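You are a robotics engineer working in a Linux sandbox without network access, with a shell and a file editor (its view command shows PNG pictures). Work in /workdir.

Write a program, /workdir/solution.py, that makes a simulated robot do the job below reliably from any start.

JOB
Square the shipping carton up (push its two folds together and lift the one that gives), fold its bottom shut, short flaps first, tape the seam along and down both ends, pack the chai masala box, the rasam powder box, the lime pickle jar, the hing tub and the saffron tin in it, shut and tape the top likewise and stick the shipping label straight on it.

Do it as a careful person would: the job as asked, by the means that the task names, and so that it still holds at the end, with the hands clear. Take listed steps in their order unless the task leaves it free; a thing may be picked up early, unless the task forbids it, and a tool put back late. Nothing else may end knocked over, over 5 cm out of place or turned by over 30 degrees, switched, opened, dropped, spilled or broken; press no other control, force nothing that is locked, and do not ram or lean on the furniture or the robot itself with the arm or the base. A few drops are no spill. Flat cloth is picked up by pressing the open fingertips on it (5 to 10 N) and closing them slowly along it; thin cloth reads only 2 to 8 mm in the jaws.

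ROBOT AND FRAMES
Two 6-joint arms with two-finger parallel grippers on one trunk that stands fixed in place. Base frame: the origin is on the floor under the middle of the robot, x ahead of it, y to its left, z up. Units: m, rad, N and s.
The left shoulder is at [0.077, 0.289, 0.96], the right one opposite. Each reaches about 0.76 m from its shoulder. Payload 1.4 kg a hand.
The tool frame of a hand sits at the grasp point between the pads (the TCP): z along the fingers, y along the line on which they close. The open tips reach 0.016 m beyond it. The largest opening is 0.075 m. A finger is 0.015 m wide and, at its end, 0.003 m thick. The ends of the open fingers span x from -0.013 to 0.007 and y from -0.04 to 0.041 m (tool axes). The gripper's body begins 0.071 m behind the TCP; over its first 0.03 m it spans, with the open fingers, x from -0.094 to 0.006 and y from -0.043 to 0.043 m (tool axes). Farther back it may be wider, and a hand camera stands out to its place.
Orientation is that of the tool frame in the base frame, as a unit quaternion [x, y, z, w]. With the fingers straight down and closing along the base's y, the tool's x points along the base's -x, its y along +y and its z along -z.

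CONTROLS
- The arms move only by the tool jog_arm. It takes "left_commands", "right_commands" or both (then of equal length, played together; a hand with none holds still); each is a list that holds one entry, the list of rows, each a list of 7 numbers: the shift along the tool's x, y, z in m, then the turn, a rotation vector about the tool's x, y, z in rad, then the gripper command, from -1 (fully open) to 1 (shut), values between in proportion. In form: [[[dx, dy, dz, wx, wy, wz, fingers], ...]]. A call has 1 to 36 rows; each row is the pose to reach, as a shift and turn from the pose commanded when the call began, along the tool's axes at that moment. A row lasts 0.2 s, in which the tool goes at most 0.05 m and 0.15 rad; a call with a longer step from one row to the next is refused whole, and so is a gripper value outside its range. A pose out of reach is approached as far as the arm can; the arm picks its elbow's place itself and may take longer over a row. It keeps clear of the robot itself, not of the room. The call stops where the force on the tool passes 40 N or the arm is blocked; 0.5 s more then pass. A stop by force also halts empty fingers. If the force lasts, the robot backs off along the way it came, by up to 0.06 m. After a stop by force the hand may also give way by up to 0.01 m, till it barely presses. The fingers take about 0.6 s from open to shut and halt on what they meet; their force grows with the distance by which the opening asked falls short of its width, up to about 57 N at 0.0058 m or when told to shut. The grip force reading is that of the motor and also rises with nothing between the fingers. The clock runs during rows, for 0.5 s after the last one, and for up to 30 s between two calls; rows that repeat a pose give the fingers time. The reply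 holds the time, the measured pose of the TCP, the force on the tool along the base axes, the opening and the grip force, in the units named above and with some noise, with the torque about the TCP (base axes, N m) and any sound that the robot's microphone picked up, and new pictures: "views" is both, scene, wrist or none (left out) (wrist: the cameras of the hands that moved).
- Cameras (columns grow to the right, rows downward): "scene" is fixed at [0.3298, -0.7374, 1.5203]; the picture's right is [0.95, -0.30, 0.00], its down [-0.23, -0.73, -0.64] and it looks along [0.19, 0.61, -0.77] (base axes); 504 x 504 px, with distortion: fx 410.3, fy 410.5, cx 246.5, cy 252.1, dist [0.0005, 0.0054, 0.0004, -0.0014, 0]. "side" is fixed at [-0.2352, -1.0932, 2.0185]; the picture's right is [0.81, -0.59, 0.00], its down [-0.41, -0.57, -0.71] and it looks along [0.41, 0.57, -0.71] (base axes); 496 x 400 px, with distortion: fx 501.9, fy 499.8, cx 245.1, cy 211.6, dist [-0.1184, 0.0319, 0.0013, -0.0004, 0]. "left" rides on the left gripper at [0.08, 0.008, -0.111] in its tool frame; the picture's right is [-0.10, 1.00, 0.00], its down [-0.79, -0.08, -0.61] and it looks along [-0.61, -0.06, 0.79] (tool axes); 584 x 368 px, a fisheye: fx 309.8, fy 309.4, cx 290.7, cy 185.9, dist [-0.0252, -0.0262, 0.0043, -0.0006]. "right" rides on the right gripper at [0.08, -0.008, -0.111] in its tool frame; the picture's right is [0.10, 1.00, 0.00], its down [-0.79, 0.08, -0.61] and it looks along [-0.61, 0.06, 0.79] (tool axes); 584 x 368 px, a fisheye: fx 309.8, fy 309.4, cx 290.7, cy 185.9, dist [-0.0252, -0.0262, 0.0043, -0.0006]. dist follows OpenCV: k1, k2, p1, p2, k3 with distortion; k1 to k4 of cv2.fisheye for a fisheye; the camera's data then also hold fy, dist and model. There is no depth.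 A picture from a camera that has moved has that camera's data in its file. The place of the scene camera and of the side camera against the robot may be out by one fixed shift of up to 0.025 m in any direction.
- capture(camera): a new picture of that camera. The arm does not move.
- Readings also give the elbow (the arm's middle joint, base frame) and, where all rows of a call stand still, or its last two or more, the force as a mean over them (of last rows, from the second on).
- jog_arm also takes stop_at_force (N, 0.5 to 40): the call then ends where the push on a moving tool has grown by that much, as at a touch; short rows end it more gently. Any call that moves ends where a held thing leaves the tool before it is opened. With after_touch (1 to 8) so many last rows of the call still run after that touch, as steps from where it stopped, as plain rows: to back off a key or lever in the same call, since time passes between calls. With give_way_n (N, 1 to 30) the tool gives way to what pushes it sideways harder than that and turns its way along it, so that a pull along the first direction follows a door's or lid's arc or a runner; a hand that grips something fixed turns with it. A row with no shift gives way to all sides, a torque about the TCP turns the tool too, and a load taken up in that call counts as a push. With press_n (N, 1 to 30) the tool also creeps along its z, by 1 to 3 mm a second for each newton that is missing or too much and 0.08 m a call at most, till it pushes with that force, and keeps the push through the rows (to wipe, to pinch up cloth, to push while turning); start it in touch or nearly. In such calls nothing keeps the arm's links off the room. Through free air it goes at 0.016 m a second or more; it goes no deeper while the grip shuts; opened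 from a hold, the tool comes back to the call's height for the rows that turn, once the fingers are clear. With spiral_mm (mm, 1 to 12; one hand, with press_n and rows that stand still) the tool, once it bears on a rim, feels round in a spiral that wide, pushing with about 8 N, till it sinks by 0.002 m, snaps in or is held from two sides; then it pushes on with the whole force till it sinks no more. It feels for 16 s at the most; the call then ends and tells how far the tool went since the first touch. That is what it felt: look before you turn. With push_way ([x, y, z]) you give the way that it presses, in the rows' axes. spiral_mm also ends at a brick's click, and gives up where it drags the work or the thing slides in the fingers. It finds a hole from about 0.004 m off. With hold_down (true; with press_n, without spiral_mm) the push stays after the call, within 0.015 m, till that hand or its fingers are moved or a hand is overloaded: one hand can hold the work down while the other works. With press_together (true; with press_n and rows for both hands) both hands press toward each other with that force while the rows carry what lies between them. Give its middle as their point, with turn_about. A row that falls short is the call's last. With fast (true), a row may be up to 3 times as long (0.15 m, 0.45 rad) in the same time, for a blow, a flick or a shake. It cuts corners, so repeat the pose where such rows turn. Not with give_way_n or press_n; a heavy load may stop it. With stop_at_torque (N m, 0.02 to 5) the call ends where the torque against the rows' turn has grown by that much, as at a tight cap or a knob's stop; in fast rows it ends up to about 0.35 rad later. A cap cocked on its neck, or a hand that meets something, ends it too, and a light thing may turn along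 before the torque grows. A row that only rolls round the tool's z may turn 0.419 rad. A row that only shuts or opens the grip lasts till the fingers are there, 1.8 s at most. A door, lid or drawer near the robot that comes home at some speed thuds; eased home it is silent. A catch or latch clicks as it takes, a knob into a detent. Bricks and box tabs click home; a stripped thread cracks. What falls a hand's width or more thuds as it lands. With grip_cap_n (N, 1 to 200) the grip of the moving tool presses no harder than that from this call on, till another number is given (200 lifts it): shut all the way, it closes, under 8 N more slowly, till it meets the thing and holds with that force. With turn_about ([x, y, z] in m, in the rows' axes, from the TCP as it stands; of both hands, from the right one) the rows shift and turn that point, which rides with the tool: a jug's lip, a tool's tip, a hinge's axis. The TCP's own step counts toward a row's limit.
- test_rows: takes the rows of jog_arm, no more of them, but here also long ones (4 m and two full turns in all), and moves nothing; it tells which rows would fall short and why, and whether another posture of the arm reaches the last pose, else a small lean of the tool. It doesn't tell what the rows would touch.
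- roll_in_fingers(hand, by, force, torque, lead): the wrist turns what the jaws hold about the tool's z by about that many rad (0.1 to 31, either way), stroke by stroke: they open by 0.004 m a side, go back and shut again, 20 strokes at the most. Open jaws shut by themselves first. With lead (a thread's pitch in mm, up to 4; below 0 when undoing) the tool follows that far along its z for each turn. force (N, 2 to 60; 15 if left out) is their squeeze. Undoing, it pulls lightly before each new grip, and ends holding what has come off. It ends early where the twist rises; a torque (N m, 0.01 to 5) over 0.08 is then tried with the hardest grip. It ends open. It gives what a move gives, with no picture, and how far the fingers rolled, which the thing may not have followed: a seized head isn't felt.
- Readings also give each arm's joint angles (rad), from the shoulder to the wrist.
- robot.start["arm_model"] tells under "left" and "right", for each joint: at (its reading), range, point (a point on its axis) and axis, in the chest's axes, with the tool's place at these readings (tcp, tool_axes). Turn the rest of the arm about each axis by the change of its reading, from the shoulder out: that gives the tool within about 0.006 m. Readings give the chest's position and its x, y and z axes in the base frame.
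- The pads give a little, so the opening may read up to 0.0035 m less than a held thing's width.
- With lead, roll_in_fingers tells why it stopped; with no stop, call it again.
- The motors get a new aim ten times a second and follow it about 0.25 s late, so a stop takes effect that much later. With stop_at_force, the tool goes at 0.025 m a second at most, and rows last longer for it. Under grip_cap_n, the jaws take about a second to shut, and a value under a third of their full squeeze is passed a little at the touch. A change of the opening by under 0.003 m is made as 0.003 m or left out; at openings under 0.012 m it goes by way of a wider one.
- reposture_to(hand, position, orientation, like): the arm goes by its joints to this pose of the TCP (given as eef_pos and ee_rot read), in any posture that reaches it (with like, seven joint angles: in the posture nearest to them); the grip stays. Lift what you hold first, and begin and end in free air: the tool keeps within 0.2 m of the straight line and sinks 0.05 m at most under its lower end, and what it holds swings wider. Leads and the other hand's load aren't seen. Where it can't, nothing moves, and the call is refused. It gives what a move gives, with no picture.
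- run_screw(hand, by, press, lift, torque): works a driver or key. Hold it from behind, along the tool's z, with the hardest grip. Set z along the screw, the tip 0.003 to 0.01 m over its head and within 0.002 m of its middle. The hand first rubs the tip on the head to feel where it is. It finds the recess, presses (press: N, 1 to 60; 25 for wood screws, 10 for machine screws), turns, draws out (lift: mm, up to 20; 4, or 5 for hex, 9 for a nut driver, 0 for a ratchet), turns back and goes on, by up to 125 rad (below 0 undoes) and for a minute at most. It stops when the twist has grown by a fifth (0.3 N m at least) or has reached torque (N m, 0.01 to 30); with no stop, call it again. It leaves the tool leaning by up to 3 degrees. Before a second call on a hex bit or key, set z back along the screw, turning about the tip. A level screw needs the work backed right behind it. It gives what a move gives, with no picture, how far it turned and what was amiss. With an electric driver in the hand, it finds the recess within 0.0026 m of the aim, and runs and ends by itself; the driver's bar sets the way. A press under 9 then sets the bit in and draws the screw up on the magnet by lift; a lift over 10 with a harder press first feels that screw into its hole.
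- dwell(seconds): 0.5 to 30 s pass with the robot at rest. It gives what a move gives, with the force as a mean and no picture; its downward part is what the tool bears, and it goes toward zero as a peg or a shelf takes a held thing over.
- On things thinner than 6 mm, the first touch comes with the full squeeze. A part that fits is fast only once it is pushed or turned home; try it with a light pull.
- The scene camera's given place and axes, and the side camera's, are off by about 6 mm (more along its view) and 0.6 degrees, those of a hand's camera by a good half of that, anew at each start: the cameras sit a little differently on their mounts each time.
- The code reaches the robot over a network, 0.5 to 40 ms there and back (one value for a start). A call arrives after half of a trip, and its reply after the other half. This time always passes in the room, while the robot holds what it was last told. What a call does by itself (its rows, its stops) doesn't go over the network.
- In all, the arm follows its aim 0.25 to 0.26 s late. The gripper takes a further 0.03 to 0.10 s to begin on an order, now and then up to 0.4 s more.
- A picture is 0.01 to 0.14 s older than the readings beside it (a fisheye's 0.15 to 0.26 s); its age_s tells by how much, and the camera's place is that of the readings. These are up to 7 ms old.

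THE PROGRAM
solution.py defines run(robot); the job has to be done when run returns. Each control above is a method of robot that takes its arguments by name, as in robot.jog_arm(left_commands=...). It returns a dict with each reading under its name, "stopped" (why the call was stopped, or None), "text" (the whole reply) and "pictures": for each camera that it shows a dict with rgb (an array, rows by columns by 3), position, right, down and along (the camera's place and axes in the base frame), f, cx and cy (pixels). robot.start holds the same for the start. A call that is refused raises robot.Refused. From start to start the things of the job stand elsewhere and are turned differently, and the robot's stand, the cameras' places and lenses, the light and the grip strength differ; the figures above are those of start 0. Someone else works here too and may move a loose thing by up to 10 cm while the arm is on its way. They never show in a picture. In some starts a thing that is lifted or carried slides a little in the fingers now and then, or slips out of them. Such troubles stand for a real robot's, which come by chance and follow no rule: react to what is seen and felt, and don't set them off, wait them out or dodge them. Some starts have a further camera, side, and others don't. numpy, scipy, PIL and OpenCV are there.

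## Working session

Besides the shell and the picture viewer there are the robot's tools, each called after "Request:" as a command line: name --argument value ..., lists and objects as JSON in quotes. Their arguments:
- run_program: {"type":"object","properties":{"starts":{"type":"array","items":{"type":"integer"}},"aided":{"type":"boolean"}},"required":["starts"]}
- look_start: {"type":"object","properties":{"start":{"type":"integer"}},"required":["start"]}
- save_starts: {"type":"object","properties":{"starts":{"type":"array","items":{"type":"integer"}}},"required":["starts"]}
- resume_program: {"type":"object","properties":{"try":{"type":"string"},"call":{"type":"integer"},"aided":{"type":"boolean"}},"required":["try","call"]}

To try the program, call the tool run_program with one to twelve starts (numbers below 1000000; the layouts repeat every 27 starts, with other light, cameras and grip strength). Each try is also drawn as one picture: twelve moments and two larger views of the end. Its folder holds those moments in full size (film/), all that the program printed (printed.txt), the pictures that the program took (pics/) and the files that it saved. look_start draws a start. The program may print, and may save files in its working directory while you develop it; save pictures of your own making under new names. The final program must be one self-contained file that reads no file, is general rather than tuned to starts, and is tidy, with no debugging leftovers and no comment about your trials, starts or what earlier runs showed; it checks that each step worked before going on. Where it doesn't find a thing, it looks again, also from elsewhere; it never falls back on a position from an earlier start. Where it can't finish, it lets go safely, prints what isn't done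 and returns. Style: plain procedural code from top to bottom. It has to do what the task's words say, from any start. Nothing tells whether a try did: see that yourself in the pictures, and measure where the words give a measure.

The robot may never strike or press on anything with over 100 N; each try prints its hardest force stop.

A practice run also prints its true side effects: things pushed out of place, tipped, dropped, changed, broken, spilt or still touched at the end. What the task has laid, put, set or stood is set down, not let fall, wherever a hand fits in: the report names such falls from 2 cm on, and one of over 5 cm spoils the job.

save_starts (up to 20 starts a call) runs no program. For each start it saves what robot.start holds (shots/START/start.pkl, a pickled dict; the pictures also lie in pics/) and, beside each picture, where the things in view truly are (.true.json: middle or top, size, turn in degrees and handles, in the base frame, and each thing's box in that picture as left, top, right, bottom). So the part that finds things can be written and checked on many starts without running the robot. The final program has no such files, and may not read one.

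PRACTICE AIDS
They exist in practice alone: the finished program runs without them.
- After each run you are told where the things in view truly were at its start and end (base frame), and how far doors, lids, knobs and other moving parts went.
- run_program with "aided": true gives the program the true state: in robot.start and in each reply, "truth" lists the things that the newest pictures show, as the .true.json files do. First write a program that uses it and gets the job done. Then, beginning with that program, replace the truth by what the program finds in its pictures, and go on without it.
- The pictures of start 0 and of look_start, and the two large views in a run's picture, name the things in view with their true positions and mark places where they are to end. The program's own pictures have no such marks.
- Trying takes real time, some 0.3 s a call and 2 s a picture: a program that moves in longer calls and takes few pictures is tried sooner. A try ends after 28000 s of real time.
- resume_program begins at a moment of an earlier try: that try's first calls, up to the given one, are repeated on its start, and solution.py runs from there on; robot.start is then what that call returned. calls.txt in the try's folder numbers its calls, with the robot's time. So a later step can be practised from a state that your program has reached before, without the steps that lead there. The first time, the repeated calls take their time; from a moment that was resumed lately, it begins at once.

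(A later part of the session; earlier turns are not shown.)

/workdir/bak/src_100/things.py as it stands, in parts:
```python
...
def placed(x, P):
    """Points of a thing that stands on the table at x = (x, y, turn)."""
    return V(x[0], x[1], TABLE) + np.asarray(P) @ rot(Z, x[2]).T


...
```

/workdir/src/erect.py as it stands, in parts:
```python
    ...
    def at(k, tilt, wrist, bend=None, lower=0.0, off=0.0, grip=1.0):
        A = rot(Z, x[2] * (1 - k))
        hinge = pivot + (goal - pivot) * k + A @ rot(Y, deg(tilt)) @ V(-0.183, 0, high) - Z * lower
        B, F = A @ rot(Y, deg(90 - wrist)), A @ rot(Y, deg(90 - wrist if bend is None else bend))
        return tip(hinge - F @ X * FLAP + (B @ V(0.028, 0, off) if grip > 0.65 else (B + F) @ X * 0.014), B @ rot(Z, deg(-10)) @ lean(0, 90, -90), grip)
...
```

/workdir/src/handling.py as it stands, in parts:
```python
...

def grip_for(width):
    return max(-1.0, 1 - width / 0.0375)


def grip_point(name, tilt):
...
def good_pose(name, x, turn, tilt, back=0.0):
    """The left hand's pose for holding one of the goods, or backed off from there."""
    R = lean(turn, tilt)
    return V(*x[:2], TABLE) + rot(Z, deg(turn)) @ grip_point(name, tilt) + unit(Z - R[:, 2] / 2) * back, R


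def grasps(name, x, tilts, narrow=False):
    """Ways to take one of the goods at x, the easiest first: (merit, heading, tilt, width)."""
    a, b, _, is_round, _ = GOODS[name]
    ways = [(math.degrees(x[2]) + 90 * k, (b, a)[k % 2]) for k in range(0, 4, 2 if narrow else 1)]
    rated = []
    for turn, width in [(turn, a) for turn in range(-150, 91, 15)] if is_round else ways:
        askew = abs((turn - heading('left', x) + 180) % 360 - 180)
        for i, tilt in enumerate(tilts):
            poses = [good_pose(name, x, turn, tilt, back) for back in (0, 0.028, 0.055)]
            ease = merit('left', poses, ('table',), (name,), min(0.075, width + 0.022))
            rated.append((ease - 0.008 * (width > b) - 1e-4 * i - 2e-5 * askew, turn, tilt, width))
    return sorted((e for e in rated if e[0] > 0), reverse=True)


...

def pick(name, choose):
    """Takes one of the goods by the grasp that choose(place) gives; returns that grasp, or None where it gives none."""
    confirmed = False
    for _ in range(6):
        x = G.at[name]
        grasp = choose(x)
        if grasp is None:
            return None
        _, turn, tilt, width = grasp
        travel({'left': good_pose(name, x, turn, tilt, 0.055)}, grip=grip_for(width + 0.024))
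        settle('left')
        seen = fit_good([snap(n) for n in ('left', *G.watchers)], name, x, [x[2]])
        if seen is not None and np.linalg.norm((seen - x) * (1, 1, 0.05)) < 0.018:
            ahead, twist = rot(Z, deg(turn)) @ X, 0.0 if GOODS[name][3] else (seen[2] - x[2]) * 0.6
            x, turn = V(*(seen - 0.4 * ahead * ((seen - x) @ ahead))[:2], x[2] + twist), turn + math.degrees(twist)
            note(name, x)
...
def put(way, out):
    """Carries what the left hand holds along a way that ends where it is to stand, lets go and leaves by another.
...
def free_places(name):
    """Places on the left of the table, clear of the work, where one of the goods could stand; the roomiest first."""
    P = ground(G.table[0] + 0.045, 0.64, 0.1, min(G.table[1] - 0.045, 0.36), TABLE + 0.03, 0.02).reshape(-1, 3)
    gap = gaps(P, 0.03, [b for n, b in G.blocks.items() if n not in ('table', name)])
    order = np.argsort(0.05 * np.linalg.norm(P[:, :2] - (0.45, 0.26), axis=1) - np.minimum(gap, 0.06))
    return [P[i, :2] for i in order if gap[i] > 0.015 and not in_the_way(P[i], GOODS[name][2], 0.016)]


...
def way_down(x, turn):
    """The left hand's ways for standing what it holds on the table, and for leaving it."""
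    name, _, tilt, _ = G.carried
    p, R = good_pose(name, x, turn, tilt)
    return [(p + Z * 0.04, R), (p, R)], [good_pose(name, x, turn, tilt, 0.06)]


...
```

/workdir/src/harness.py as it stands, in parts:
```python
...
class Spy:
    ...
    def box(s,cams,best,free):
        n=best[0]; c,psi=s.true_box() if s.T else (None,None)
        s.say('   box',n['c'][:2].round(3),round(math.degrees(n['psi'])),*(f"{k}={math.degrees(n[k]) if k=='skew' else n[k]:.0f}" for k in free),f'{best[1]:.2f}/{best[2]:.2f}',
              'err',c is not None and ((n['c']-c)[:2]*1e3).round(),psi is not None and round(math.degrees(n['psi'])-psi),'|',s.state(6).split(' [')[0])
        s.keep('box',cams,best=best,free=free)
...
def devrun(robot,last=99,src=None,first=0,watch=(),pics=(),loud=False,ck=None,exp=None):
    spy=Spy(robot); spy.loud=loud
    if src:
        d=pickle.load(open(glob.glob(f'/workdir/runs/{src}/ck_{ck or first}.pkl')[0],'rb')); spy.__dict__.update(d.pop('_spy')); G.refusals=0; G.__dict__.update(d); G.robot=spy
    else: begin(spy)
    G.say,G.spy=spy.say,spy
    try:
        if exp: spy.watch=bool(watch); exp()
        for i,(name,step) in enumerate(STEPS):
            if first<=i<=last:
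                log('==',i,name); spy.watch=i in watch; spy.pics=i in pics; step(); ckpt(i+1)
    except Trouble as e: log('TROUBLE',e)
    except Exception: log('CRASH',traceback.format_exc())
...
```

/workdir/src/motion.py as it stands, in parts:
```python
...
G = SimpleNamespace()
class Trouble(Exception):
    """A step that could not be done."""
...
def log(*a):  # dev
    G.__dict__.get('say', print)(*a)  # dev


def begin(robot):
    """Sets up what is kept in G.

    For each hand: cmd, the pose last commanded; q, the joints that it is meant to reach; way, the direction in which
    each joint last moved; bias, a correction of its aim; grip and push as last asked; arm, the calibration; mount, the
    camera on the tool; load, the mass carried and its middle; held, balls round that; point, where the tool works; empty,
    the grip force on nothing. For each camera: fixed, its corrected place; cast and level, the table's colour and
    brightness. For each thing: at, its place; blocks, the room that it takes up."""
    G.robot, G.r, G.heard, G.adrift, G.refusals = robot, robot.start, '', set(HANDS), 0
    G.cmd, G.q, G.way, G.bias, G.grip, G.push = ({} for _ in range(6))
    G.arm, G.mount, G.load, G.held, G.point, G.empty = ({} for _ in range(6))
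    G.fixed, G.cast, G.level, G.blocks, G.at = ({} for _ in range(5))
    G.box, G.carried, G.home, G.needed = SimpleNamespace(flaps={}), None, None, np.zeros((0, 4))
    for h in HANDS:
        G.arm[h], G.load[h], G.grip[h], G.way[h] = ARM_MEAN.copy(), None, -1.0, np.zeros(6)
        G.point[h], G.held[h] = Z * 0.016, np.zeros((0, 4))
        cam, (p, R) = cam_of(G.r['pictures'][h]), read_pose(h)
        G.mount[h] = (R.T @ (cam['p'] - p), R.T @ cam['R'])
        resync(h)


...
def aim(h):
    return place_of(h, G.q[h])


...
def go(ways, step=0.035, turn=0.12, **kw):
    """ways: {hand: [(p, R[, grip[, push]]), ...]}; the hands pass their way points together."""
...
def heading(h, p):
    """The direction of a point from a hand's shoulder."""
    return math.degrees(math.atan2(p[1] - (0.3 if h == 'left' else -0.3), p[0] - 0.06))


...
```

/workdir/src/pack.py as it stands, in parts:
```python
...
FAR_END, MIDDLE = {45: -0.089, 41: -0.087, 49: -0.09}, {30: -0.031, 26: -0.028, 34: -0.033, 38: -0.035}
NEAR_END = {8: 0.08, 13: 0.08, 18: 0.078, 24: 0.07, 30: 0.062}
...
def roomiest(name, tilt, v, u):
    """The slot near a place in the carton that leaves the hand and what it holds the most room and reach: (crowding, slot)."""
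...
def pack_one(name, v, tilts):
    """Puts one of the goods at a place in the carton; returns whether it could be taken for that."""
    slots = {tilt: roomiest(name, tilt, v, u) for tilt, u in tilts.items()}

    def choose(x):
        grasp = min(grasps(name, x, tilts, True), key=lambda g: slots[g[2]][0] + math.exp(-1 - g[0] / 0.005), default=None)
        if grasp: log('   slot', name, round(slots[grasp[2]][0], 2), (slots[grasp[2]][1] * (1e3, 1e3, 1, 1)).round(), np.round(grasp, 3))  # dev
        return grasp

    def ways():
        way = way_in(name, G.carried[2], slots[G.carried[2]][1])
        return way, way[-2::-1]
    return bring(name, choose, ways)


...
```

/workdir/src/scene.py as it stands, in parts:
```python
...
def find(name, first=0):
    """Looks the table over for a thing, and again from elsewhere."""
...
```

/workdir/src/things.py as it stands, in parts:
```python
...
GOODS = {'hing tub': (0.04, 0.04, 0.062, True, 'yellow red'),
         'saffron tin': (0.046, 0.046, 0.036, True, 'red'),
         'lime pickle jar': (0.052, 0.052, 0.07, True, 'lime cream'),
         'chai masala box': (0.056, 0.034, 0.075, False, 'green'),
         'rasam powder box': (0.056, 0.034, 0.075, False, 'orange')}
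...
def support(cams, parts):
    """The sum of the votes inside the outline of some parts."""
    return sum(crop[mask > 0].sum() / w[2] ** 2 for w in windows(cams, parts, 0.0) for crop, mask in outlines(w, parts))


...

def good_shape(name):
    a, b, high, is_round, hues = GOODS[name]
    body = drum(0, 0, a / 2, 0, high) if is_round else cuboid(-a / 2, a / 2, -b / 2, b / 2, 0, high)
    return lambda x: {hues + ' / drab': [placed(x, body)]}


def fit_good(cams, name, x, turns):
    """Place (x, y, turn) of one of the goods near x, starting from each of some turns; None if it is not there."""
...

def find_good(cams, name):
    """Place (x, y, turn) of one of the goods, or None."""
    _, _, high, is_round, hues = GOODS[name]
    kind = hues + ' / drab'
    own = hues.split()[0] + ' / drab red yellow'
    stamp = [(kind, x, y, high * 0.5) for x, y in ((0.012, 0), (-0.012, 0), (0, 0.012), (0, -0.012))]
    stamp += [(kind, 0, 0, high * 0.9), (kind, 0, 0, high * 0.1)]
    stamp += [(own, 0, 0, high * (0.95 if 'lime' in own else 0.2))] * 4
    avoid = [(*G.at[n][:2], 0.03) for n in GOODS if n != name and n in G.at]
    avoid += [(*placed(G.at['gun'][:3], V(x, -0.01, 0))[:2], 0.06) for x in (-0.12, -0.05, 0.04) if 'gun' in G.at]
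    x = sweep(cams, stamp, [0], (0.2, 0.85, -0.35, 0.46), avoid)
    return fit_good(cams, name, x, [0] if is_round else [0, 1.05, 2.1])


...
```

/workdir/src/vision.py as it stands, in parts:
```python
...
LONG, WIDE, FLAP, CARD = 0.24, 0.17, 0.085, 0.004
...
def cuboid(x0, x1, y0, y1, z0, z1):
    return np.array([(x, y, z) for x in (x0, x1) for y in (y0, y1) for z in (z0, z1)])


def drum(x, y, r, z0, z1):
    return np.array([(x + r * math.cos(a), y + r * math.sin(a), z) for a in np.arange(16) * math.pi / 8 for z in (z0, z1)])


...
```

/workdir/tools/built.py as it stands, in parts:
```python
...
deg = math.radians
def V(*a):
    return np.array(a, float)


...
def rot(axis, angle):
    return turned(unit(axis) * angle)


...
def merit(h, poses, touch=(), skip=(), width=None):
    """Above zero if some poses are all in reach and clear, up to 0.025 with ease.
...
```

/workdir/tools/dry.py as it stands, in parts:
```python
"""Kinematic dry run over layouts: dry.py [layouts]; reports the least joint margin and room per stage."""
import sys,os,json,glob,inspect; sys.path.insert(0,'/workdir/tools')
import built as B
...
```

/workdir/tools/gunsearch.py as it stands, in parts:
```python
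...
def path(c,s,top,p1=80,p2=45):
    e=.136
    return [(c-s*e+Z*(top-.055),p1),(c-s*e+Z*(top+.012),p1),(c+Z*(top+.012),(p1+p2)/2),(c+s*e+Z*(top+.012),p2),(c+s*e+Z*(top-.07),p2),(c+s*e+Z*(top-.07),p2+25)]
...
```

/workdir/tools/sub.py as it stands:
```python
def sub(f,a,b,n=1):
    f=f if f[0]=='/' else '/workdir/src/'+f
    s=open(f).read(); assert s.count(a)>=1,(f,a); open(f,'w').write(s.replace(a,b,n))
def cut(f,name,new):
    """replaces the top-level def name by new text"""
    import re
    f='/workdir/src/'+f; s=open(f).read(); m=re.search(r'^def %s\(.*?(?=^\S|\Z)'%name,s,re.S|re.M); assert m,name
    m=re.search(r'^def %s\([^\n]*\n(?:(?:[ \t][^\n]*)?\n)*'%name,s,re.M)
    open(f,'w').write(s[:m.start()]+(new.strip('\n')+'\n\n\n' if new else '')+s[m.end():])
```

Request:
run_program --starts '[108,111,122,123]'

```text
start 108: the program ran to its end; ended at 1032 s after 602 calls; force stops 0; side effects: none; picture: runs/122_start108/film.png
truly, at the start (base frame, m): shipping carton middle [0.528, -0.155, 0.742], turned -90.0 degrees; chai masala box middle [0.561, 0.283, 0.777], turned 122.0 degrees; shipping carton inside top [0.483, -0.155, 0.828], turned -90.0 degrees; rasam powder box middle [0.375, 0.162, 0.777], turned 132.0 degrees; lime pickle jar middle [0.527, 0.02, 0.775], turned 150.0 degrees; hing tub middle [0.449, 0.174, 0.771], turned 6.0 degrees; saffron tin middle [0.573, 0.16, 0.758], turned -131.0 degrees; shipping label middle [0.653, 0.09, 0.815], turned -90.0 degrees; shipping carton left bottom flap middle [0.438, -0.12, 0.749], turned to 0.0 degrees (shut 90.0, open 0.0); shipping carton front bottom flap middle [0.434, -0.155, 0.742], turned to 0.0 degrees (shut 90.0, open 0.0); shipping carton back bottom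 flap middle [0.434, -0.325, 0.752], turned to 0.0 degrees (shut 90.0, open 0.0); shipping carton left wall middle [0.528, -0.12, 0.749], turned to 2.0 degrees (shut 90.0, open 0.0); shipping carton back wall middle [0.528, -0.325, 0.752], turned to 178.0 degrees (shut 90.0, open 0.0); shipping carton left top flap middle [0.618, -0.12, 0.749], turned to 0.0 degrees (shut 90.0, open 0.0); shipping carton front top flap middle [0.622, -0.155, 0.742], turned to 0.0 degrees (shut 90.0, open 0.0); shipping carton back top flap middle [0.622, -0.325, 0.752], turned to 0.0 degrees (shut 90.0, open 0.0)
truly, at the end (base frame, m): shipping carton middle [0.501, -0.059, 0.792], turned -47.0 degrees; shipping label middle [0.469, -0.095, 0.845], turned -139.0 degrees; shipping carton left top flap middle [0.384, -0.062, 0.839], turned to 89.9 degrees (shut 90.0, open 0.0); shipping carton left wall middle [0.354, -0.031, 0.792], turned to 89.6 degrees (shut 90.0, open 0.0); shipping carton back wall middle [0.376, -0.179, 0.792], turned to 90.4 degrees (shut 90.0, open 0.0); shipping carton back top flap middle [0.407, -0.15, 0.843], turned to 90.0 degrees (shut 90.0, open 0.0); shipping carton front top flap middle [0.47, -0.089, 0.843], turned to 90.2 degrees (shut 90.0, open 0.0); shipping carton right top flap middle [0.492, -0.176, 0.839], turned to 89.9 degrees (shut 90.0, open 0.0); shipping carton back bottom flap middle [0.407, -0.15, 0.742], turned to 90.0 degrees (shut 90.0, open 0.0); shipping carton right wall middle [0.522, -0.208, 0.792], turned to 89.6 degrees (shut 90.0, open 0.0)
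truly, parts that move: shipping carton left bottom flap turns from 90 (shut) to 0 (open) degrees: 0 at the start, 0 to 95.7 on the way, 89.7 at the end; shipping carton front bottom flap turns from 90 (shut) to 0 (open) degrees: 0 at the start, -1.7 to 90.3 on the way, 90 at the end; shipping carton back bottom flap turns from 90 (shut) to 0 (open) degrees: 0 at the start, -24.5 to 90.3 on the way, 90 at the end; shipping carton left wall turns from 90 (shut) to 0 (open) degrees: 2 at the start, 2 to 135 on the way, 89.6 at the end; shipping carton back wall turns from 90 (shut) to 0 (open) degrees: 178 at the start, 45 to 178 on the way, 90.4 at the end; shipping carton left top flap turns from 90 (shut) to 0 (open) degrees: 0 at the start, 0 to 95.5 on the way, 89.9 at the end; shipping carton front top flap turns from 90 (shut) to 0 (open) degrees: 0 at the start, -0.4 to 90.3 on the way, 90.2 at the end; shipping carton back top flap turns from 90 (shut) to 0 (open) degrees: 0 at the start, -1.9 to 90.3 on the way, 90 at the end
The carton is packed, taped and labelled.

start 111: the program ran to its end; ended at 1110 s after 641 calls; force stops 0; side effects: none; picture: runs/122_start111/film.png
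truly, at the start (base frame, m): shipping carton middle [0.458, -0.174, 0.742], turned -99.0 degrees; chai masala box middle [0.334, 0.049, 0.777], turned 88.0 degrees; shipping carton inside top [0.414, -0.167, 0.828], turned -99.0 degrees; rasam powder box middle [0.356, 0.278, 0.777], turned 25.0 degrees; lime pickle jar middle [0.361, 0.151, 0.775], turned 40.0 degrees; hing tub middle [0.518, 0.263, 0.771], turned 82.0 degrees; saffron tin middle [0.453, 0.038, 0.758], turned -131.0 degrees; shipping label middle [0.573, 0.09, 0.815], turned -110.0 degrees; shipping carton left bottom flap middle [0.375, -0.125, 0.749], turned to 0.0 degrees (shut 90.0, open 0.0); shipping carton front bottom flap middle [0.365, -0.159, 0.742], turned to 0.0 degrees (shut 90.0, open 0.0); shipping carton back bottom flap middle [0.338, -0.326, 0.752], turned to 0.0 degrees (shut 90.0, open 0.0); shipping carton left wall middle [0.464, -0.139, 0.749], turned to 2.0 degrees (shut 90.0, open 0.0); shipping carton right bottom flap middle [0.336, -0.362, 0.745], turned to -0.0 degrees (shut 90.0, open 0.0); shipping carton back wall middle [0.431, -0.342, 0.752], turned to 178.0 degrees (shut 90.0, open 0.0); shipping carton right wall middle [0.425, -0.376, 0.745], turned to 2.0 degrees (shut 90.0, open 0.0); shipping carton left top flap middle [0.553, -0.154, 0.749], turned to 0.0 degrees (shut 90.0, open 0.0)
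truly, at the end (base frame, m): shipping carton middle [0.472, -0.07, 0.792], turned -48.0 degrees; shipping label middle [0.437, -0.098, 0.845], turned -136.0 degrees; shipping carton left top flap middle [0.356, -0.071, 0.839], turned to 89.9 degrees (shut 90.0, open 0.0); shipping carton back top flap middle [0.377, -0.16, 0.843], turned to 90.0 degrees (shut 90.0, open 0.0); shipping carton back wall middle [0.345, -0.189, 0.792], turned to 91.3 degrees (shut 90.0, open 0.0); shipping carton left wall middle [0.327, -0.039, 0.792], turned to 88.7 degrees (shut 90.0, open 0.0); shipping carton right top flap middle [0.46, -0.189, 0.839], turned to 89.9 degrees (shut 90.0, open 0.0); shipping carton front top flap middle [0.439, -0.099, 0.843], turned to 90.1 degrees (shut 90.0, open 0.0); shipping carton back bottom flap middle [0.377, -0.16, 0.742], turned to 90.0 degrees (shut 90.0, open 0.0); shipping carton right wall middle [0.489, -0.22, 0.792], turned to 88.7 degrees (shut 90.0, open 0.0); label feeder middle [0.597, 0.081, 0.777], turned -110.0 degrees
truly, parts that move: shipping carton left bottom flap turns from 90 (shut) to 0 (open) degrees: 0 at the start, 0 to 94.8 on the way, 89.7 at the end; shipping carton front bottom flap turns from 90 (shut) to 0 (open) degrees: 0 at the start, -1.5 to 90.3 on the way, 90 at the end; shipping carton back bottom flap turns from 90 (shut) to 0 (open) degrees: 0 at the start, -25.8 to 90.3 on the way, 90 at the end; shipping carton left wall turns from 90 (shut) to 0 (open) degrees: 2 at the start, 2 to 98.8 on the way, 88.7 at the end; shipping carton right bottom flap turns from 90 (shut) to 0 (open) degrees: -0 at the start, -0.2 to 100.1 on the way, 89.7 at the end; shipping carton back wall turns from 90 (shut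) to 0 (open) degrees: 178 at the start, 45 to 178 on the way, 91.3 at the end; shipping carton right wall turns from 90 (shut) to 0 (open) degrees: 2 at the start, 2 to 135 on the way, 88.7 at the end; shipping carton left top flap turns from 90 (shut) to 0 (open) degrees: 0 at the start, -0.2 to 95.5 on the way, 89.9 at the end
The carton is packed, taped and labelled.

start 122: the program ran to its end; ended at 1032 s after 597 calls; force stops 0; side effects: none; picture: runs/122_start122/film.png
truly, at the start (base frame, m): shipping carton middle [0.501, -0.128, 0.742], turned -69.0 degrees; chai masala box middle [0.513, 0.136, 0.777], turned -131.0 degrees; shipping carton inside top [0.46, -0.145, 0.828], turned -69.0 degrees; rasam powder box middle [0.493, 0.216, 0.777], turned -45.0 degrees; lime pickle jar middle [0.409, 0.297, 0.775], turned -75.0 degrees; hing tub middle [0.593, 0.341, 0.771], turned -174.0 degrees; saffron tin middle [0.524, 0.302, 0.758], turned -107.0 degrees; shipping label middle [0.693, 0.138, 0.815], turned -110.0 degrees; shipping carton left bottom flap middle [0.405, -0.128, 0.749], turned to 0.0 degrees (shut 90.0, open 0.0); shipping carton front bottom flap middle [0.414, -0.162, 0.742], turned to 0.0 degrees (shut 90.0, open 0.0); shipping carton left wall middle [0.488, -0.096, 0.749], turned to 2.0 degrees (shut 90.0, open 0.0); shipping carton left top flap middle [0.572, -0.063, 0.749], turned to 0.0 degrees (shut 90.0, open 0.0); shipping carton back bottom flap middle [0.475, -0.321, 0.752], turned to 0.0 degrees (shut 90.0, open 0.0); shipping carton front top flap middle [0.589, -0.095, 0.742], turned to 0.0 degrees (shut 90.0, open 0.0); shipping carton right bottom flap middle [0.492, -0.352, 0.745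], turned to -0.0 degrees (shut 90.0, open 0.0); shipping carton back wall middle [0.563, -0.287, 0.752], turned to 178.0 degrees (shut 90.0, open 0.0)
truly, at the end (base frame, m): shipping carton middle [0.509, -0.057, 0.792], turned -47.0 degrees; shipping label middle [0.475, -0.083, 0.845], turned -136.0 degrees; shipping carton left top flap middle [0.39, -0.059, 0.839], turned to 89.9 degrees (shut 90.0, open 0.0); shipping carton left wall middle [0.361, -0.027, 0.792], turned to 91.2 degrees (shut 90.0, open 0.0); shipping carton back wall middle [0.38, -0.174, 0.792], turned to 88.8 degrees (shut 90.0, open 0.0); shipping carton back top flap middle [0.412, -0.144, 0.843], turned to 90.0 degrees (shut 90.0, open 0.0); shipping carton front top flap middle [0.478, -0.087, 0.843], turned to 90.2 degrees (shut 90.0, open 0.0); shipping carton right top flap middle [0.499, -0.172, 0.839], turned to 89.9 degrees (shut 90.0, open 0.0); shipping carton back bottom flap middle [0.412, -0.144, 0.742], turned to 90.0 degrees (shut 90.0, open 0.0); shipping carton right wall middle [0.528, -0.204, 0.792], turned to 91.2 degrees (shut 90.0, open 0.0)
truly, parts that move: shipping carton left bottom flap turns from 90 (shut) to 0 (open) degrees: 0 at the start, 0 to 95.7 on the way, 89.7 at the end; shipping carton front bottom flap turns from 90 (shut) to 0 (open) degrees: 0 at the start, -1 to 90.3 on the way, 90 at the end; shipping carton left wall turns from 90 (shut) to 0 (open) degrees: 2 at the start, 2 to 103.7 on the way, 91.2 at the end; shipping carton left top flap turns from 90 (shut) to 0 (open) degrees: 0 at the start, 0 to 98.6 on the way, 89.9 at the end; shipping carton back bottom flap turns from 90 (shut) to 0 (open) degrees: 0 at the start, -26.4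 to 90.3 on the way, 90 at the end; shipping carton front top flap turns from 90 (shut) to 0 (open) degrees: 0 at the start, -0.3 to 90.3 on the way, 90.2 at the end; shipping carton right bottom flap turns from 90 (shut) to 0 (open) degrees: -0 at the start, -0.2 to 99.9 on the way, 89.7 at the end; shipping carton back wall turns from 90 (shut) to 0 (open) degrees: 178 at the start, 45 to 178 on the way, 88.8 at the end
The carton is packed, taped and labelled.

start 123: the program ran to its end; ended at 1135 s after 685 calls; force stops 0; side effects: none; picture: runs/122_start123/film.png
truly, at the start (base frame, m): chai masala box middle [0.477, 0.176, 0.777], turned 168.0 degrees; shipping carton inside top [0.469, -0.097, 0.828], turned -96.0 degrees; rasam powder box middle [0.466, 0.098, 0.777], turned -120.0 degrees; lime pickle jar middle [0.395, 0.278, 0.775], turned 2.0 degrees; hing tub middle [0.578, 0.133, 0.771], turned -150.0 degrees; saffron tin middle [0.628, 0.291, 0.758], turned 79.0 degrees; shipping label middle [0.708, 0.064, 0.815], turned -83.0 degrees; shipping carton left bottom flap middle [0.428, -0.058, 0.749], turned to 0.0 degrees (shut 90.0, open 0.0); shipping carton front bottom flap middle [0.42, -0.093, 0.742], turned to 0.0 degrees (shut 90.0, open 0.0); shipping carton back bottom flap middle [0.404, -0.262, 0.752], turned to 0.0 degrees (shut 90.0, open 0.0); shipping carton left wall middle [0.517, -0.067, 0.749], turned to 2.0 degrees (shut 90.0, open 0.0); shipping carton right bottom flap middle [0.404, -0.297, 0.745], turned to -0.0 degrees (shut 90.0, open 0.0); shipping carton back wall middle [0.497, -0.271, 0.752], turned to 178.0 degrees (shut 90.0, open 0.0); shipping carton right wall middle [0.494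, -0.306, 0.745], turned to 2.0 degrees (shut 90.0, open 0.0); shipping carton left top flap middle [0.607, -0.075, 0.749], turned to 0.0 degrees (shut 90.0, open 0.0); shipping carton front top flap middle [0.607, -0.111, 0.742], turned to 0.0 degrees (shut 90.0, open 0.0)
truly, at the end (base frame, m): shipping carton middle [0.499, -0.057, 0.792], turned -47.0 degrees; shipping label middle [0.462, -0.091, 0.846], turned -136.0 degrees; shipping carton left top flap middle [0.382, -0.06, 0.839], turned to 89.9 degrees (shut 90.0, open 0.0); shipping carton left wall middle [0.352, -0.028, 0.792], turned to 89.8 degrees (shut 90.0, open 0.0); shipping carton back wall middle [0.373, -0.177, 0.792], turned to 90.2 degrees (shut 90.0, open 0.0); shipping carton back top flap middle [0.404, -0.147, 0.843], turned to 90.0 degrees (shut 90.0, open 0.0); shipping carton front top flap middle [0.467, -0.087, 0.843], turned to 90.1 degrees (shut 90.0, open 0.0); shipping carton right top flap middle [0.49, -0.174, 0.839], turned to 89.9 degrees (shut 90.0, open 0.0); shipping carton back bottom flap middle [0.404, -0.147, 0.742], turned to 90.0 degrees (shut 90.0, open 0.0); shipping carton right wall middle [0.519, -0.206, 0.792], turned to 89.8 degrees (shut 90.0, open 0.0)
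truly, parts that move: shipping carton left bottom flap turns from 90 (shut) to 0 (open) degrees: 0 at the start, 0 to 94.7 on the way, 89.7 at the end; shipping carton front bottom flap turns from 90 (shut) to 0 (open) degrees: 0 at the start, -1.5 to 90.3 on the way, 90 at the end; shipping carton back bottom flap turns from 90 (shut) to 0 (open) degrees: 0 at the start, -26.1 to 90.3 on the way, 90 at the end; shipping carton left wall turns from 90 (shut) to 0 (open) degrees: 2 at the start, 2 to 99.7 on the way, 89.8 at the end; shipping carton right bottom flap turns from 90 (shut) to 0 (open) degrees: -0 at the start, -0.7 to 100.3 on the way, 89.7 at the end; shipping carton back wall turns from 90 (shut) to 0 (open) degrees: 178 at the start, 45 to 178 on the way, 90.2 at the end; shipping carton right wall turns from 90 (shut) to 0 (open) degrees: 2 at the start, 2 to 135 on the way, 89.8 at the end; shipping carton left top flap turns from 90 (shut) to 0 (open) degrees: 0 at the start, -0.5 to 96 on the way, 89.9 at the end
The carton is packed, taped and labelled.
```

View /workdir/runs/122_start108/film.png

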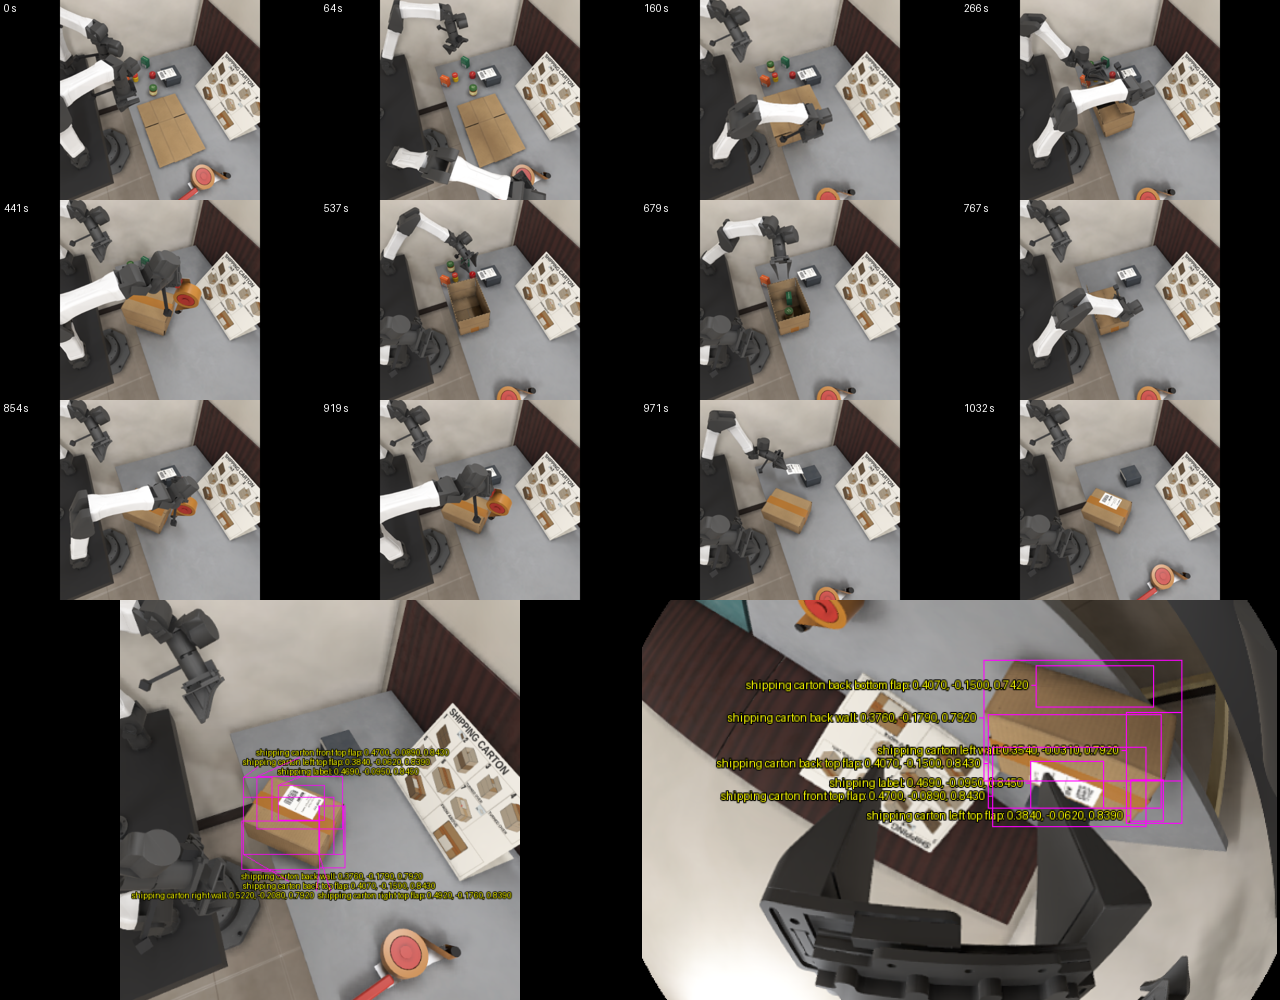

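```bash
cd /workdir; ls runs/122_start108 runs/122_start108/film; cat tools/m.py
```

```text
runs/122_start108:
calls.txt
film
film.png
pics
printed.txt
solution.py

runs/122_start108/film:
00_0s.png
01_64s.png
02_160s.png
03_266s.png
04_441s.png
05_537s.png
06_679s.png
07_767s.png
08_854s.png
09_919s.png
10_971s.png
11_1032s.png
#!/usr/bin/env python
# m.py cols spec... ; spec = glob[:x0,y0,x1,y1][:scale]  (last run, or RUN)
import sys,glob,os,cv2,numpy as np
d='/workdir/runs/'+os.environ.get('RUN','-'); d=d if os.path.isdir(d) else sorted(glob.glob('/workdir/runs/'+os.environ.get('RUN','')+'*'))[-1]
if os.path.exists('/workdir/v/a.png'): os.remove('/workdir/v/a.png')
ims=[]
for s in sys.argv[2:]:
    g,*o=s.split(':'); sc=1; box=None
    for e in o:
        if ',' in e: box=list(map(int,e.split(',')))
        else: sc=float(e)
    for f in sorted(glob.glob(g if g[0]=='/' else f'{d}/pics/{g}.png')):
        im=cv2.imread(f)
        if box: im=im[box[1]:box[3],box[0]:box[2]]
        im=cv2.resize(im,None,fx=sc,fy=sc,interpolation=cv2.INTER_CUBIC if sc>1 else cv2.INTER_AREA)
        cv2.putText(im,os.path.basename(f)[:-4],(2,12),0,.4,(0,255,255),1); ims.append(im)
n=int(sys.argv[1]); rows=[]
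for i in range(0,len(ims),n):
    H=max(m.shape[0] for m in ims[i:i+n]); rows.append(np.hstack([np.pad(m,((0,H-m.shape[0]),(0,0),(0,0))) for m in ims[i:i+n]]))
W=max(r.shape[1] for r in rows); a=np.vstack([np.pad(r,((0,0),(0,W-r.shape[1]),(0,0))) for r in rows])
cv2.imwrite('/workdir/v/a.png',a); print(len(ims),a.shape)
```

```bash
cd /workdir && tools/m.py 4 '/workdir/runs/122_start*/film/11_*.png:90,150,400,504:1' '/workdir/runs/122_start*/film/06_*.png:90,150,400,400:1'; cat runs/122_start*/printed.txt; for s in 108 111 122 123; do grep -ciE "thud|stopped" runs/122_start$s/calls.txt; done; head -3 runs/122_start108/calls.txt | cut -c1-200
```

```text
8 (500, 1240, 3)
The carton is packed, taped and labelled.
The carton is packed, taped and labelled.
The carton is packed, taped and labelled.
The carton is packed, taped and labelled.
0
0
0
0
1 0.1 s capture
2 1.1 s reposture_to
3 1.9 s reposture_to
```

View /workdir/v/a.png

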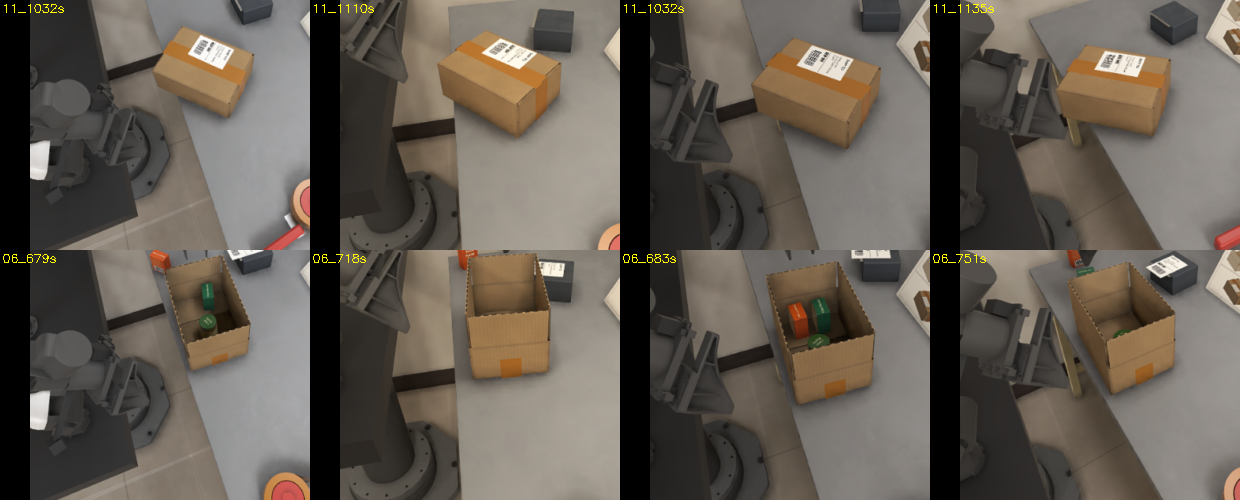

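```bash
cd /workdir; python3 - <<'E'
import glob,re,numpy as np
for d in sorted(glob.glob('runs/*_start*')):
    n=int(d.split('/')[1].split('_')[0])
    if n<90: continue
    try: t=open(d+'/log.txt').read()
    except: continue
    ev=[]
    for m in re.finditer(r'\[(\d+) (\d+)s\] +flat again \[([^\]]*)\] \[([^\]]*)\]',t):
        a,b=(np.array(m[i].split(),float) for i in (3,4))
        if np.linalg.norm((a-b)[:2])>.018: ev.append(('flat',m[2]))
    for m in re.finditer(r'\[(\d+) (\d+)s\] +gone (.*)',t): ev.append(('gone',m[3],m[2]))
    for m in re.finditer(r'\[(\d+) (\d+)s\] +found ([a-z ]+) \[([^\]]*)\] (\S+) (\S+)',t):
        if float(m[5])<.7 or float(m[6])<.42: ev.append((m[3],m[2],m[5],m[6]))
    if ev: print(d[5:],ev[:6])
E
```

```text
090_start5 [('gun', '481', '0.31', '0.69'), ('gun', '495', '0.31', '0.69'), ('gun', '508', '0.42', '0.69')]
094_start1 [('saffron tin', '538', '0.98', '0.3'), ('saffron tin', '555', '1', '0.3'), ('saffron tin', '571', '1', '0.3'), ('saffron tin', '589', '0.95', '0.29'), ('saffron tin', '606', '0.94', '0.29'), ('saffron tin', '624', '0.95', '0.28')]
098_start2 [('chai masala box', '111', '0.57', '0.56'), ('chai masala box', '127', '0.56', '0.54'), ('chai masala box', '143', '0.56', '0.56'), ('chai masala box', '159', '0.57', '0.57'), ('chai masala box', '175', '0.57', '0.58')]
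098_start37 [('chai masala box', '80', '0.91', '0.4')]
098_start9 [('chai masala box', '654', '1', '0.4'), ('chai masala box', '678', '0.99', '0.39')]
100_start0 [('hing tub', '722', '0.96', '0.33'), ('hing tub', '737', '0.95', '0.25'), ('lime pickle jar', '852', '0.71', '0.38'), ('lime pickle jar', '866', '0.72', '0.37'), ('lime pickle jar', '890', '0.61', '0.54')]
100_start3 [('hing tub', '564', '0.95', '0.23'), ('hing tub', '624', '0.95', '0.4')]
103_start23 [('gone', 'hing tub -1512 1932', '130')]
104_start43 [('lime pickle jar', '53', '0.68', '0.66')]
104_start64 [('saffron tin', '560', '0.98', '0.39'), ('saffron tin', '576', '0.98', '0.38')]Traceback (most recent call last):
  File "<stdin>", line 13, in <module>
ValueError: could not convert string to float: '[]'
```

```bash
cd /workdir && grep -h "   slot " runs/{119,120,121}_*/log.txt | awk '{for(i=1;i<=NF;i++) if($i ~ /^\[/ && i>3){print $(i-2),$(i-1); break}}' | sort | awk '{a[$1]=a[$1]" "$2} END{for(k in a) print k,a[k]}'; grep -n "GOODS\[" src/*.py | cut -c1-150
```

```text
jar  0.96 1.03 1.18 1.28 1.32 1.46 1.55 1.63 1.73 1.75 1.83
tub  0.41 0.46 0.47 0.5 0.5 0.55 0.6 0.64 0.65 0.7 0.72 0.73 0.76
tin  0.44 0.45 0.48 0.48 0.51 0.51 0.52 0.52 0.53 0.55 0.62 0.68 0.76
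box  0.52 0.56 0.56 0.59 0.6 0.63 0.65 0.67 0.7 0.7 0.71 0.71 0.72 0.74 0.76 0.78 0.79 0.81 0.81 0.82 0.88 0.92
src/erect.py:54:        near = [name for name in GOODS if in_the_way(G.at[name], GOODS[name][2], 0.008)]
src/handling.py:22:    _, _, high, is_round, _ = GOODS[name]
src/handling.py:37:    a, b, _, is_round, _ = GOODS[name]
src/handling.py:51:    a, b, high, _, _ = GOODS[name]
src/handling.py:69:            ahead, twist = rot(Z, deg(turn)) @ X, 0.0 if GOODS[name][3] else (seen[2] - x[2]) * 0.6
src/handling.py:164:    return [P[i, :2] for i in order if gap[i] > 0.015 and not in_the_way(P[i], GOODS[name][2], 0.016)]
src/harness.py:47:        s.say('     err',name,((x[:2]-p[:2])*1e3).round(),'' if name in GOODS and GOODS[name][3] else round(wrap(math.degrees(x[2])-
src/pack.py:33:            P, r = balls('left', q, GOODS[name][1] + 0.012)
src/scene.py:16:        a, b, high, is_round, _ = GOODS[name]
src/things.py:135:    a, b, high, is_round, hues = GOODS[name]
src/things.py:142:    steps = (0.008, 0.008, 0.0 if GOODS[name][3] else 0.16 * len(turns), 0.003)
src/things.py:151:    _, _, high, is_round, hues = GOODS[name]
```

```bash
cd /workdir && cat > /tmp/t3.py <<'E'
import sys,re; sys.path.insert(0,'/workdir/tools')
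from sub import *
f='things.py'
cut(f,'good_shape','''
def attitudes(name):
    """Entries like those of GOODS for one of the goods as it stands, and as it may lie on its side."""
    a, b, high, _, hues = GOODS[name]
    return [GOODS[name]] + [(high, across, up, False, hues) for across, up in sorted({(a, b), (b, a)})]


def fallen(name):
    return G.goods[name] != GOODS[name]


def good_shape(name):
    a, b, high, is_round, hues = G.goods[name]
    body = drum(0, 0, a / 2, 0, high) if is_round else cuboid(-a / 2, a / 2, -b / 2, b / 2, 0, high)
    if fallen(name) and GOODS[name][3]:
        body = drum(b / 2, 0, b / 2, -a / 2, a / 2)[:, ::-1]
    return lambda x: {hues + ' / drab': [placed(x, body)]}
''')
sub(f,"0.0 if GOODS[name][3] else 0.16","0.0 if G.goods[name][3] else 0.16")
sub(f,'''def find_good(cams, name):
    """Place (x, y, turn) of one of the goods, or None."""
    _, _, high, is_round, hues = GOODS[name]''','''def find_good(cams, name):
    """Place (x, y, turn) of one of the goods, or None. One that was seen before may have fallen over since."""
    _, _, high, _, hues = GOODS[name]''')
sub(f,"""    return fit_good(cams, name, x, [0] if is_round else [0, 1.05, 2.1])
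""","""    fits = []
    for G.goods[name] in attitudes(name) if name in G.at else [GOODS[name]]:
        seen = fit_good(cams, name, x, [0] if G.goods[name][3] else [0, 1.05, 2.1])
        if seen is not None:
            fits.append((support(cams, good_shape(name)(seen)) * (0.85 if fallen(name) else 1), G.goods[name], seen))
    log('   attitudes', [(round(e[0]), e[1][2]) for e in fits]) if name in G.at else 0  # dev
    _, G.goods[name], x = max(fits, key=lambda e: e[0], default=(0, GOODS[name], None))
    return x
""")
sub(f,"""    for G.goods[name] in attitudes(name) if name in G.at else [GOODS[name]]:
        seen = fit_good(cams, name, x, [0] if G.goods[name][3] else [0, 1.05, 2.1])
""","""    for attitude in attitudes(name) if name in G.at else [GOODS[name]]:
        G.goods[name] = attitude
        seen = fit_good(cams, name, x, [0] if attitude[3] else [0, 1.05, 2.1])
""")
sub(f,"else 1), G.goods[name], seen))","else 1), attitude, seen))")
sub('motion.py',"    G.fixed, G.cast, G.level, G.blocks, G.at = ({} for _ in range(5))","    G.fixed, G.cast, G.level, G.blocks, G.at, G.goods = ({} for _ in range(6))")
sub('motion.py',"blocks, the room that it takes up.","blocks, the room that it takes up; goods, its size as it stands or lies.")
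sub('scene.py',"is_round, _ = GOODS[name]","is_round, _ = G.goods[name]")
sub('erect.py',"GOODS[name][2]","G.goods[name][2]")
f='handling.py'
sub(f,"\n\n\ndef grip_for","\n# Tilts at which one of the goods that has fallen over is taken, to be tipped upright by a quarter turn.\nRIGHTING = (-38, -32, -26, -44)\n\n\ndef grip_for")
sub(f,"""    _, _, high, is_round, _ = GOODS[name]
    if tilt <= 30 and not is_round:
        return Z * (high - 0.003)
    up = np.clip(0.026 + 0.074 * math.sin(deg(tilt)) - 0.09 * math.cos(deg(tilt)), high - 0.012, high + 0.002)
    return V(np.interp(tilt, (54, 70), (0, -0.006)), 0, up)
""","""    def up(tilt):
        return np.clip(0.026 + 0.074 * math.sin(deg(tilt)) - 0.09 * math.cos(deg(tilt)), high - 0.012, high + 0.002)
    _, _, high, is_round, _ = GOODS[name]
    if fallen(name):
        return V(up(tilt + 90) - high / 2 if tilt in RIGHTING else 0, 0, G.goods[name][2] / 2 + 0.005)
    if tilt <= 30 and not is_round:
        return Z * (high - 0.003)
    return V(np.interp(tilt, (54, 70), (0, -0.006)), 0, up(tilt))
""")
sub(f,"a, b, _, is_round, _ = GOODS[name]","a, b, _, is_round, _ = G.goods[name]")
sub(f,"range(0, 4, 2 if narrow else 1)","range(0, 4, 2 if narrow or a > 0.06 else 1)")
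sub(f,"a, b, high, _, _ = GOODS[name]","a, b, high, _, _ = G.goods[name]")
sub(f,"0.0 if GOODS[name][3] else (seen","0.0 if attitude[3] else (seen")
sub(f,'''def pick(name, choose):
    """Takes one of the goods by the grasp that choose(place) gives; returns that grasp, or None where it gives none."""
    confirmed = False
    for _ in range(6):
        x = G.at[name]
        grasp = choose(x)
        if grasp is None:
''','''def packed(name):
    """Whether one of the goods is in the open carton."""
    if not G.box.flaps or G.box.legs:
        return False
    v, u, _ = np.abs((placed(G.at[name], 0 * Z) - G.box.c) @ rot(Z, G.box.psi))
    return v < WIDE / 2 and u < LONG / 2


def pick(name, choose):
    """Takes one of the goods by the grasp that choose(place) gives.

    Returns that grasp; None where it gives none, or where the thing turns out to stand or lie otherwise."""
    confirmed, attitude = False, G.goods[name]
    for _ in range(6):
        x = G.at[name]
        grasp = choose(x)
        if grasp is None or G.goods[name] != attitude:
''')
cut(f,'bring','''
def bring(name, plan):
    """Takes one of the goods and puts it down by a plan: (choice of grasp, ways for put). Returns whether there was a grasp.

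    One that slips is taken anew, unless it fell into the carton; one that has fallen over is stood up first."""
    for _ in range(8):
        if packed(name):
            return True
        attitude = G.goods[name]
        choose, ways = now = righting(name) if fallen(name) else plan
        if not pick(name, choose):
            if G.goods[name] == attitude:
                return False
            continue
        try:
            if not put(*ways()):
                find(name)
            elif now is plan:
                return True
        except Slipped:
            G.carried = None
            p, R = aim('left')
            go({'left': [(p + Z * 0.03, R, 0.0)]}, grip_cap_n=200)
            find(name)
    raise Trouble(f'the {name} keeps slipping')
''')
cut(f,'park','''
def free_spots(name):
    """Free places for one of the goods, each with the headings that the left hand might have there."""
    return [(place, heading('left', place) + turn) for place in free_places(name)[:25] for turn in (0, -30, 30, -60, 60, -90, 90)]


def parking(name, tilts=()):
    """A plan for setting one of the goods aside, where it can later be taken with one of some tilts."""
    def choose(x):
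        for grasp in grasps(name, x, (20, 10, 30, 0, 40, 50, 54, 58, 62, 66, 70, 73, 76))[:6]:
            for place, turn in free_spots(name):
                G.aside = (V(*place, x[2] + deg(turn - grasp[1])), turn)
                poses = [good_pose(name, G.aside[0], turn, grasp[2], back) for back in (0, 0.055)]
                ease = merit('left', poses, (), ('table', name), grasp[3] + 0.02)
                if ease > 0.01 and (not tilts or grasps(name, G.aside[0], tilts, True)):
                    return grasp
        return None
    return choose, lambda: way_down(*G.aside)


def park(name, tilts=()):
    return bring(name, parking(name, tilts))


def righting(name):
    """A plan for tipping upright one of the goods that has fallen over, or for first turning it so that this can be done."""
    def choose(x):
        return max(grasps(name, x, RIGHTING, True), default=None)

    def ways():
        _, _, tilt, width = G.carried
        twist = deg(90) * (width > GOODS[name][1])
        G.goods[name], G.carried = GOODS[name], (name, twist, tilt + 90, width)

        def ease(spot):
            poses = [good_pose(name, *spot, tilt + 90, back) for back in (0, 0.055)]
            return min(0.008, merit('left', poses, ('table',), (name,), width + 0.02))
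        return way_down(*max(((V(*place, deg(turn) + twist), turn) for place, turn in free_spots(name)), key=ease))
    log('   righting', name, choose(G.at[name]))  # dev
    return (choose, ways) if choose(G.at[name]) else parking(name, RIGHTING)
''')
f='pack.py'
sub(f,"    return bring(name, choose, ways)","    return bring(name, (choose, ways))")
sub(f,'''    """Puts one of the goods at a place in the carton; returns whether it could be taken for that."""
    slots = {tilt: roomiest(name, tilt, v, u) for tilt, u in tilts.items()}

    def choose(x):
        grasp = min(grasps(name, x, tilts, True), key=''','''    """Puts one of the goods at a place in the carton, or where that is taken at another. Returns whether there was a grasp."""
    slots = {}

    def choose(x):
        if not slots:
            slots.update({tilt: roomiest(name, tilt, v, u) for tilt, u in tilts.items()})
            if min(crowding for crowding, _ in slots.values()) > 6:
                for tilt, u in {**NEAR_END, **MIDDLE, **FAR_END}.items():
                    slots[tilt] = min((roomiest(name, tilt, across, u) for across in (-0.04, 0, 0.04)), key=lambda e: e[0])
        grasp = min(grasps(name, x, list(slots), True), key=''')
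sub('harness.py',"G.refusals=0;","G.refusals=0; G.goods=dict(GOODS);")
sub('harness.py',"name in GOODS and GOODS[name][3]","name in GOODS and G.goods[name][3]")
E
python3 /tmp/t3.py; sed -i 's/def ease(spot):/def ease(there):/; s/good_pose(name, \*spot, tilt + 90/good_pose(name, *there, tilt + 90/' src/handling.py; sed -i "s/        G.cur=n$/        G.cur=n; G.goods.setdefault(n,GOODS.get(n))/" tools/dry.py; grep -n "def pack_one" -A22 src/pack.py; ls -d runs/12[01]_*; grep -h "== ckpt" runs/121_start31/log.txt
```

```text
47:def pack_one(name, v, tilts):
48-    """Puts one of the goods at a place in the carton, or where that is taken at another. Returns whether there was a grasp."""
49-    slots = {}
50-
51-    def choose(x):
52-        if not slots:
53-            slots.update({tilt: roomiest(name, tilt, v, u) for tilt, u in tilts.items()})
54-            if min(crowding for crowding, _ in slots.values()) > 6:
55-                for tilt, u in {**NEAR_END, **MIDDLE, **FAR_END}.items():
56-                    slots[tilt] = min((roomiest(name, tilt, across, u) for across in (-0.04, 0, 0.04)), key=lambda e: e[0])
57-        grasp = min(grasps(name, x, list(slots), True), key=lambda g: slots[g[2]][0] + math.exp(-1 - g[0] / 0.005), default=None)
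58-        if grasp: log('   slot', name, round(slots[grasp[2]][0], 2), (slots[grasp[2]][1] * (1e3, 1e3, 1, 1)).round(), np.round(grasp, 3))  # dev
59-        return grasp
60-
61-    def ways():
62-        way = way_in(name, G.carried[2], slots[G.carried[2]][1])
63-        return way, way[-2::-1]
64-    return bring(name, (choose, ways))
65-
66-
67-def pack():
68-    """Packs the goods, the far end of the carton first."""
69-    left, G.needed = list(GOODS), np.zeros((0, 4))
runs/120_start33
runs/120_start36
runs/120_start47
runs/120_start52
runs/121_start29
runs/121_start31
runs/121_start35
runs/121_start49
[62 101s] == ckpt 1 call 62 21:43:46 cpu 11
[112 182s] == ckpt 2 call 112 21:44:53 cpu 14
[124 207s] == ckpt 3 call 124 21:45:14 cpu 15
[181 326s] == ckpt 4 call 181 21:47:05 cpu 17
[264 474s] == ckpt 5 call 264 21:50:40 cpu 21
[290 536s] == ckpt 6 call 290 21:51:27 cpu 24
[433 733s] == ckpt 7 call 433 21:54:22 cpu 34
[478 823s] == ckpt 8 call 478 21:56:02 cpu 36
[556 961s] == ckpt 9 call 556 22:00:06 cpu 39
[605 1036s] == ckpt 10 call 605 22:02:24 cpu 42
[624 1063s] == ckpt 11 call 624 22:03:02 cpu 42
```

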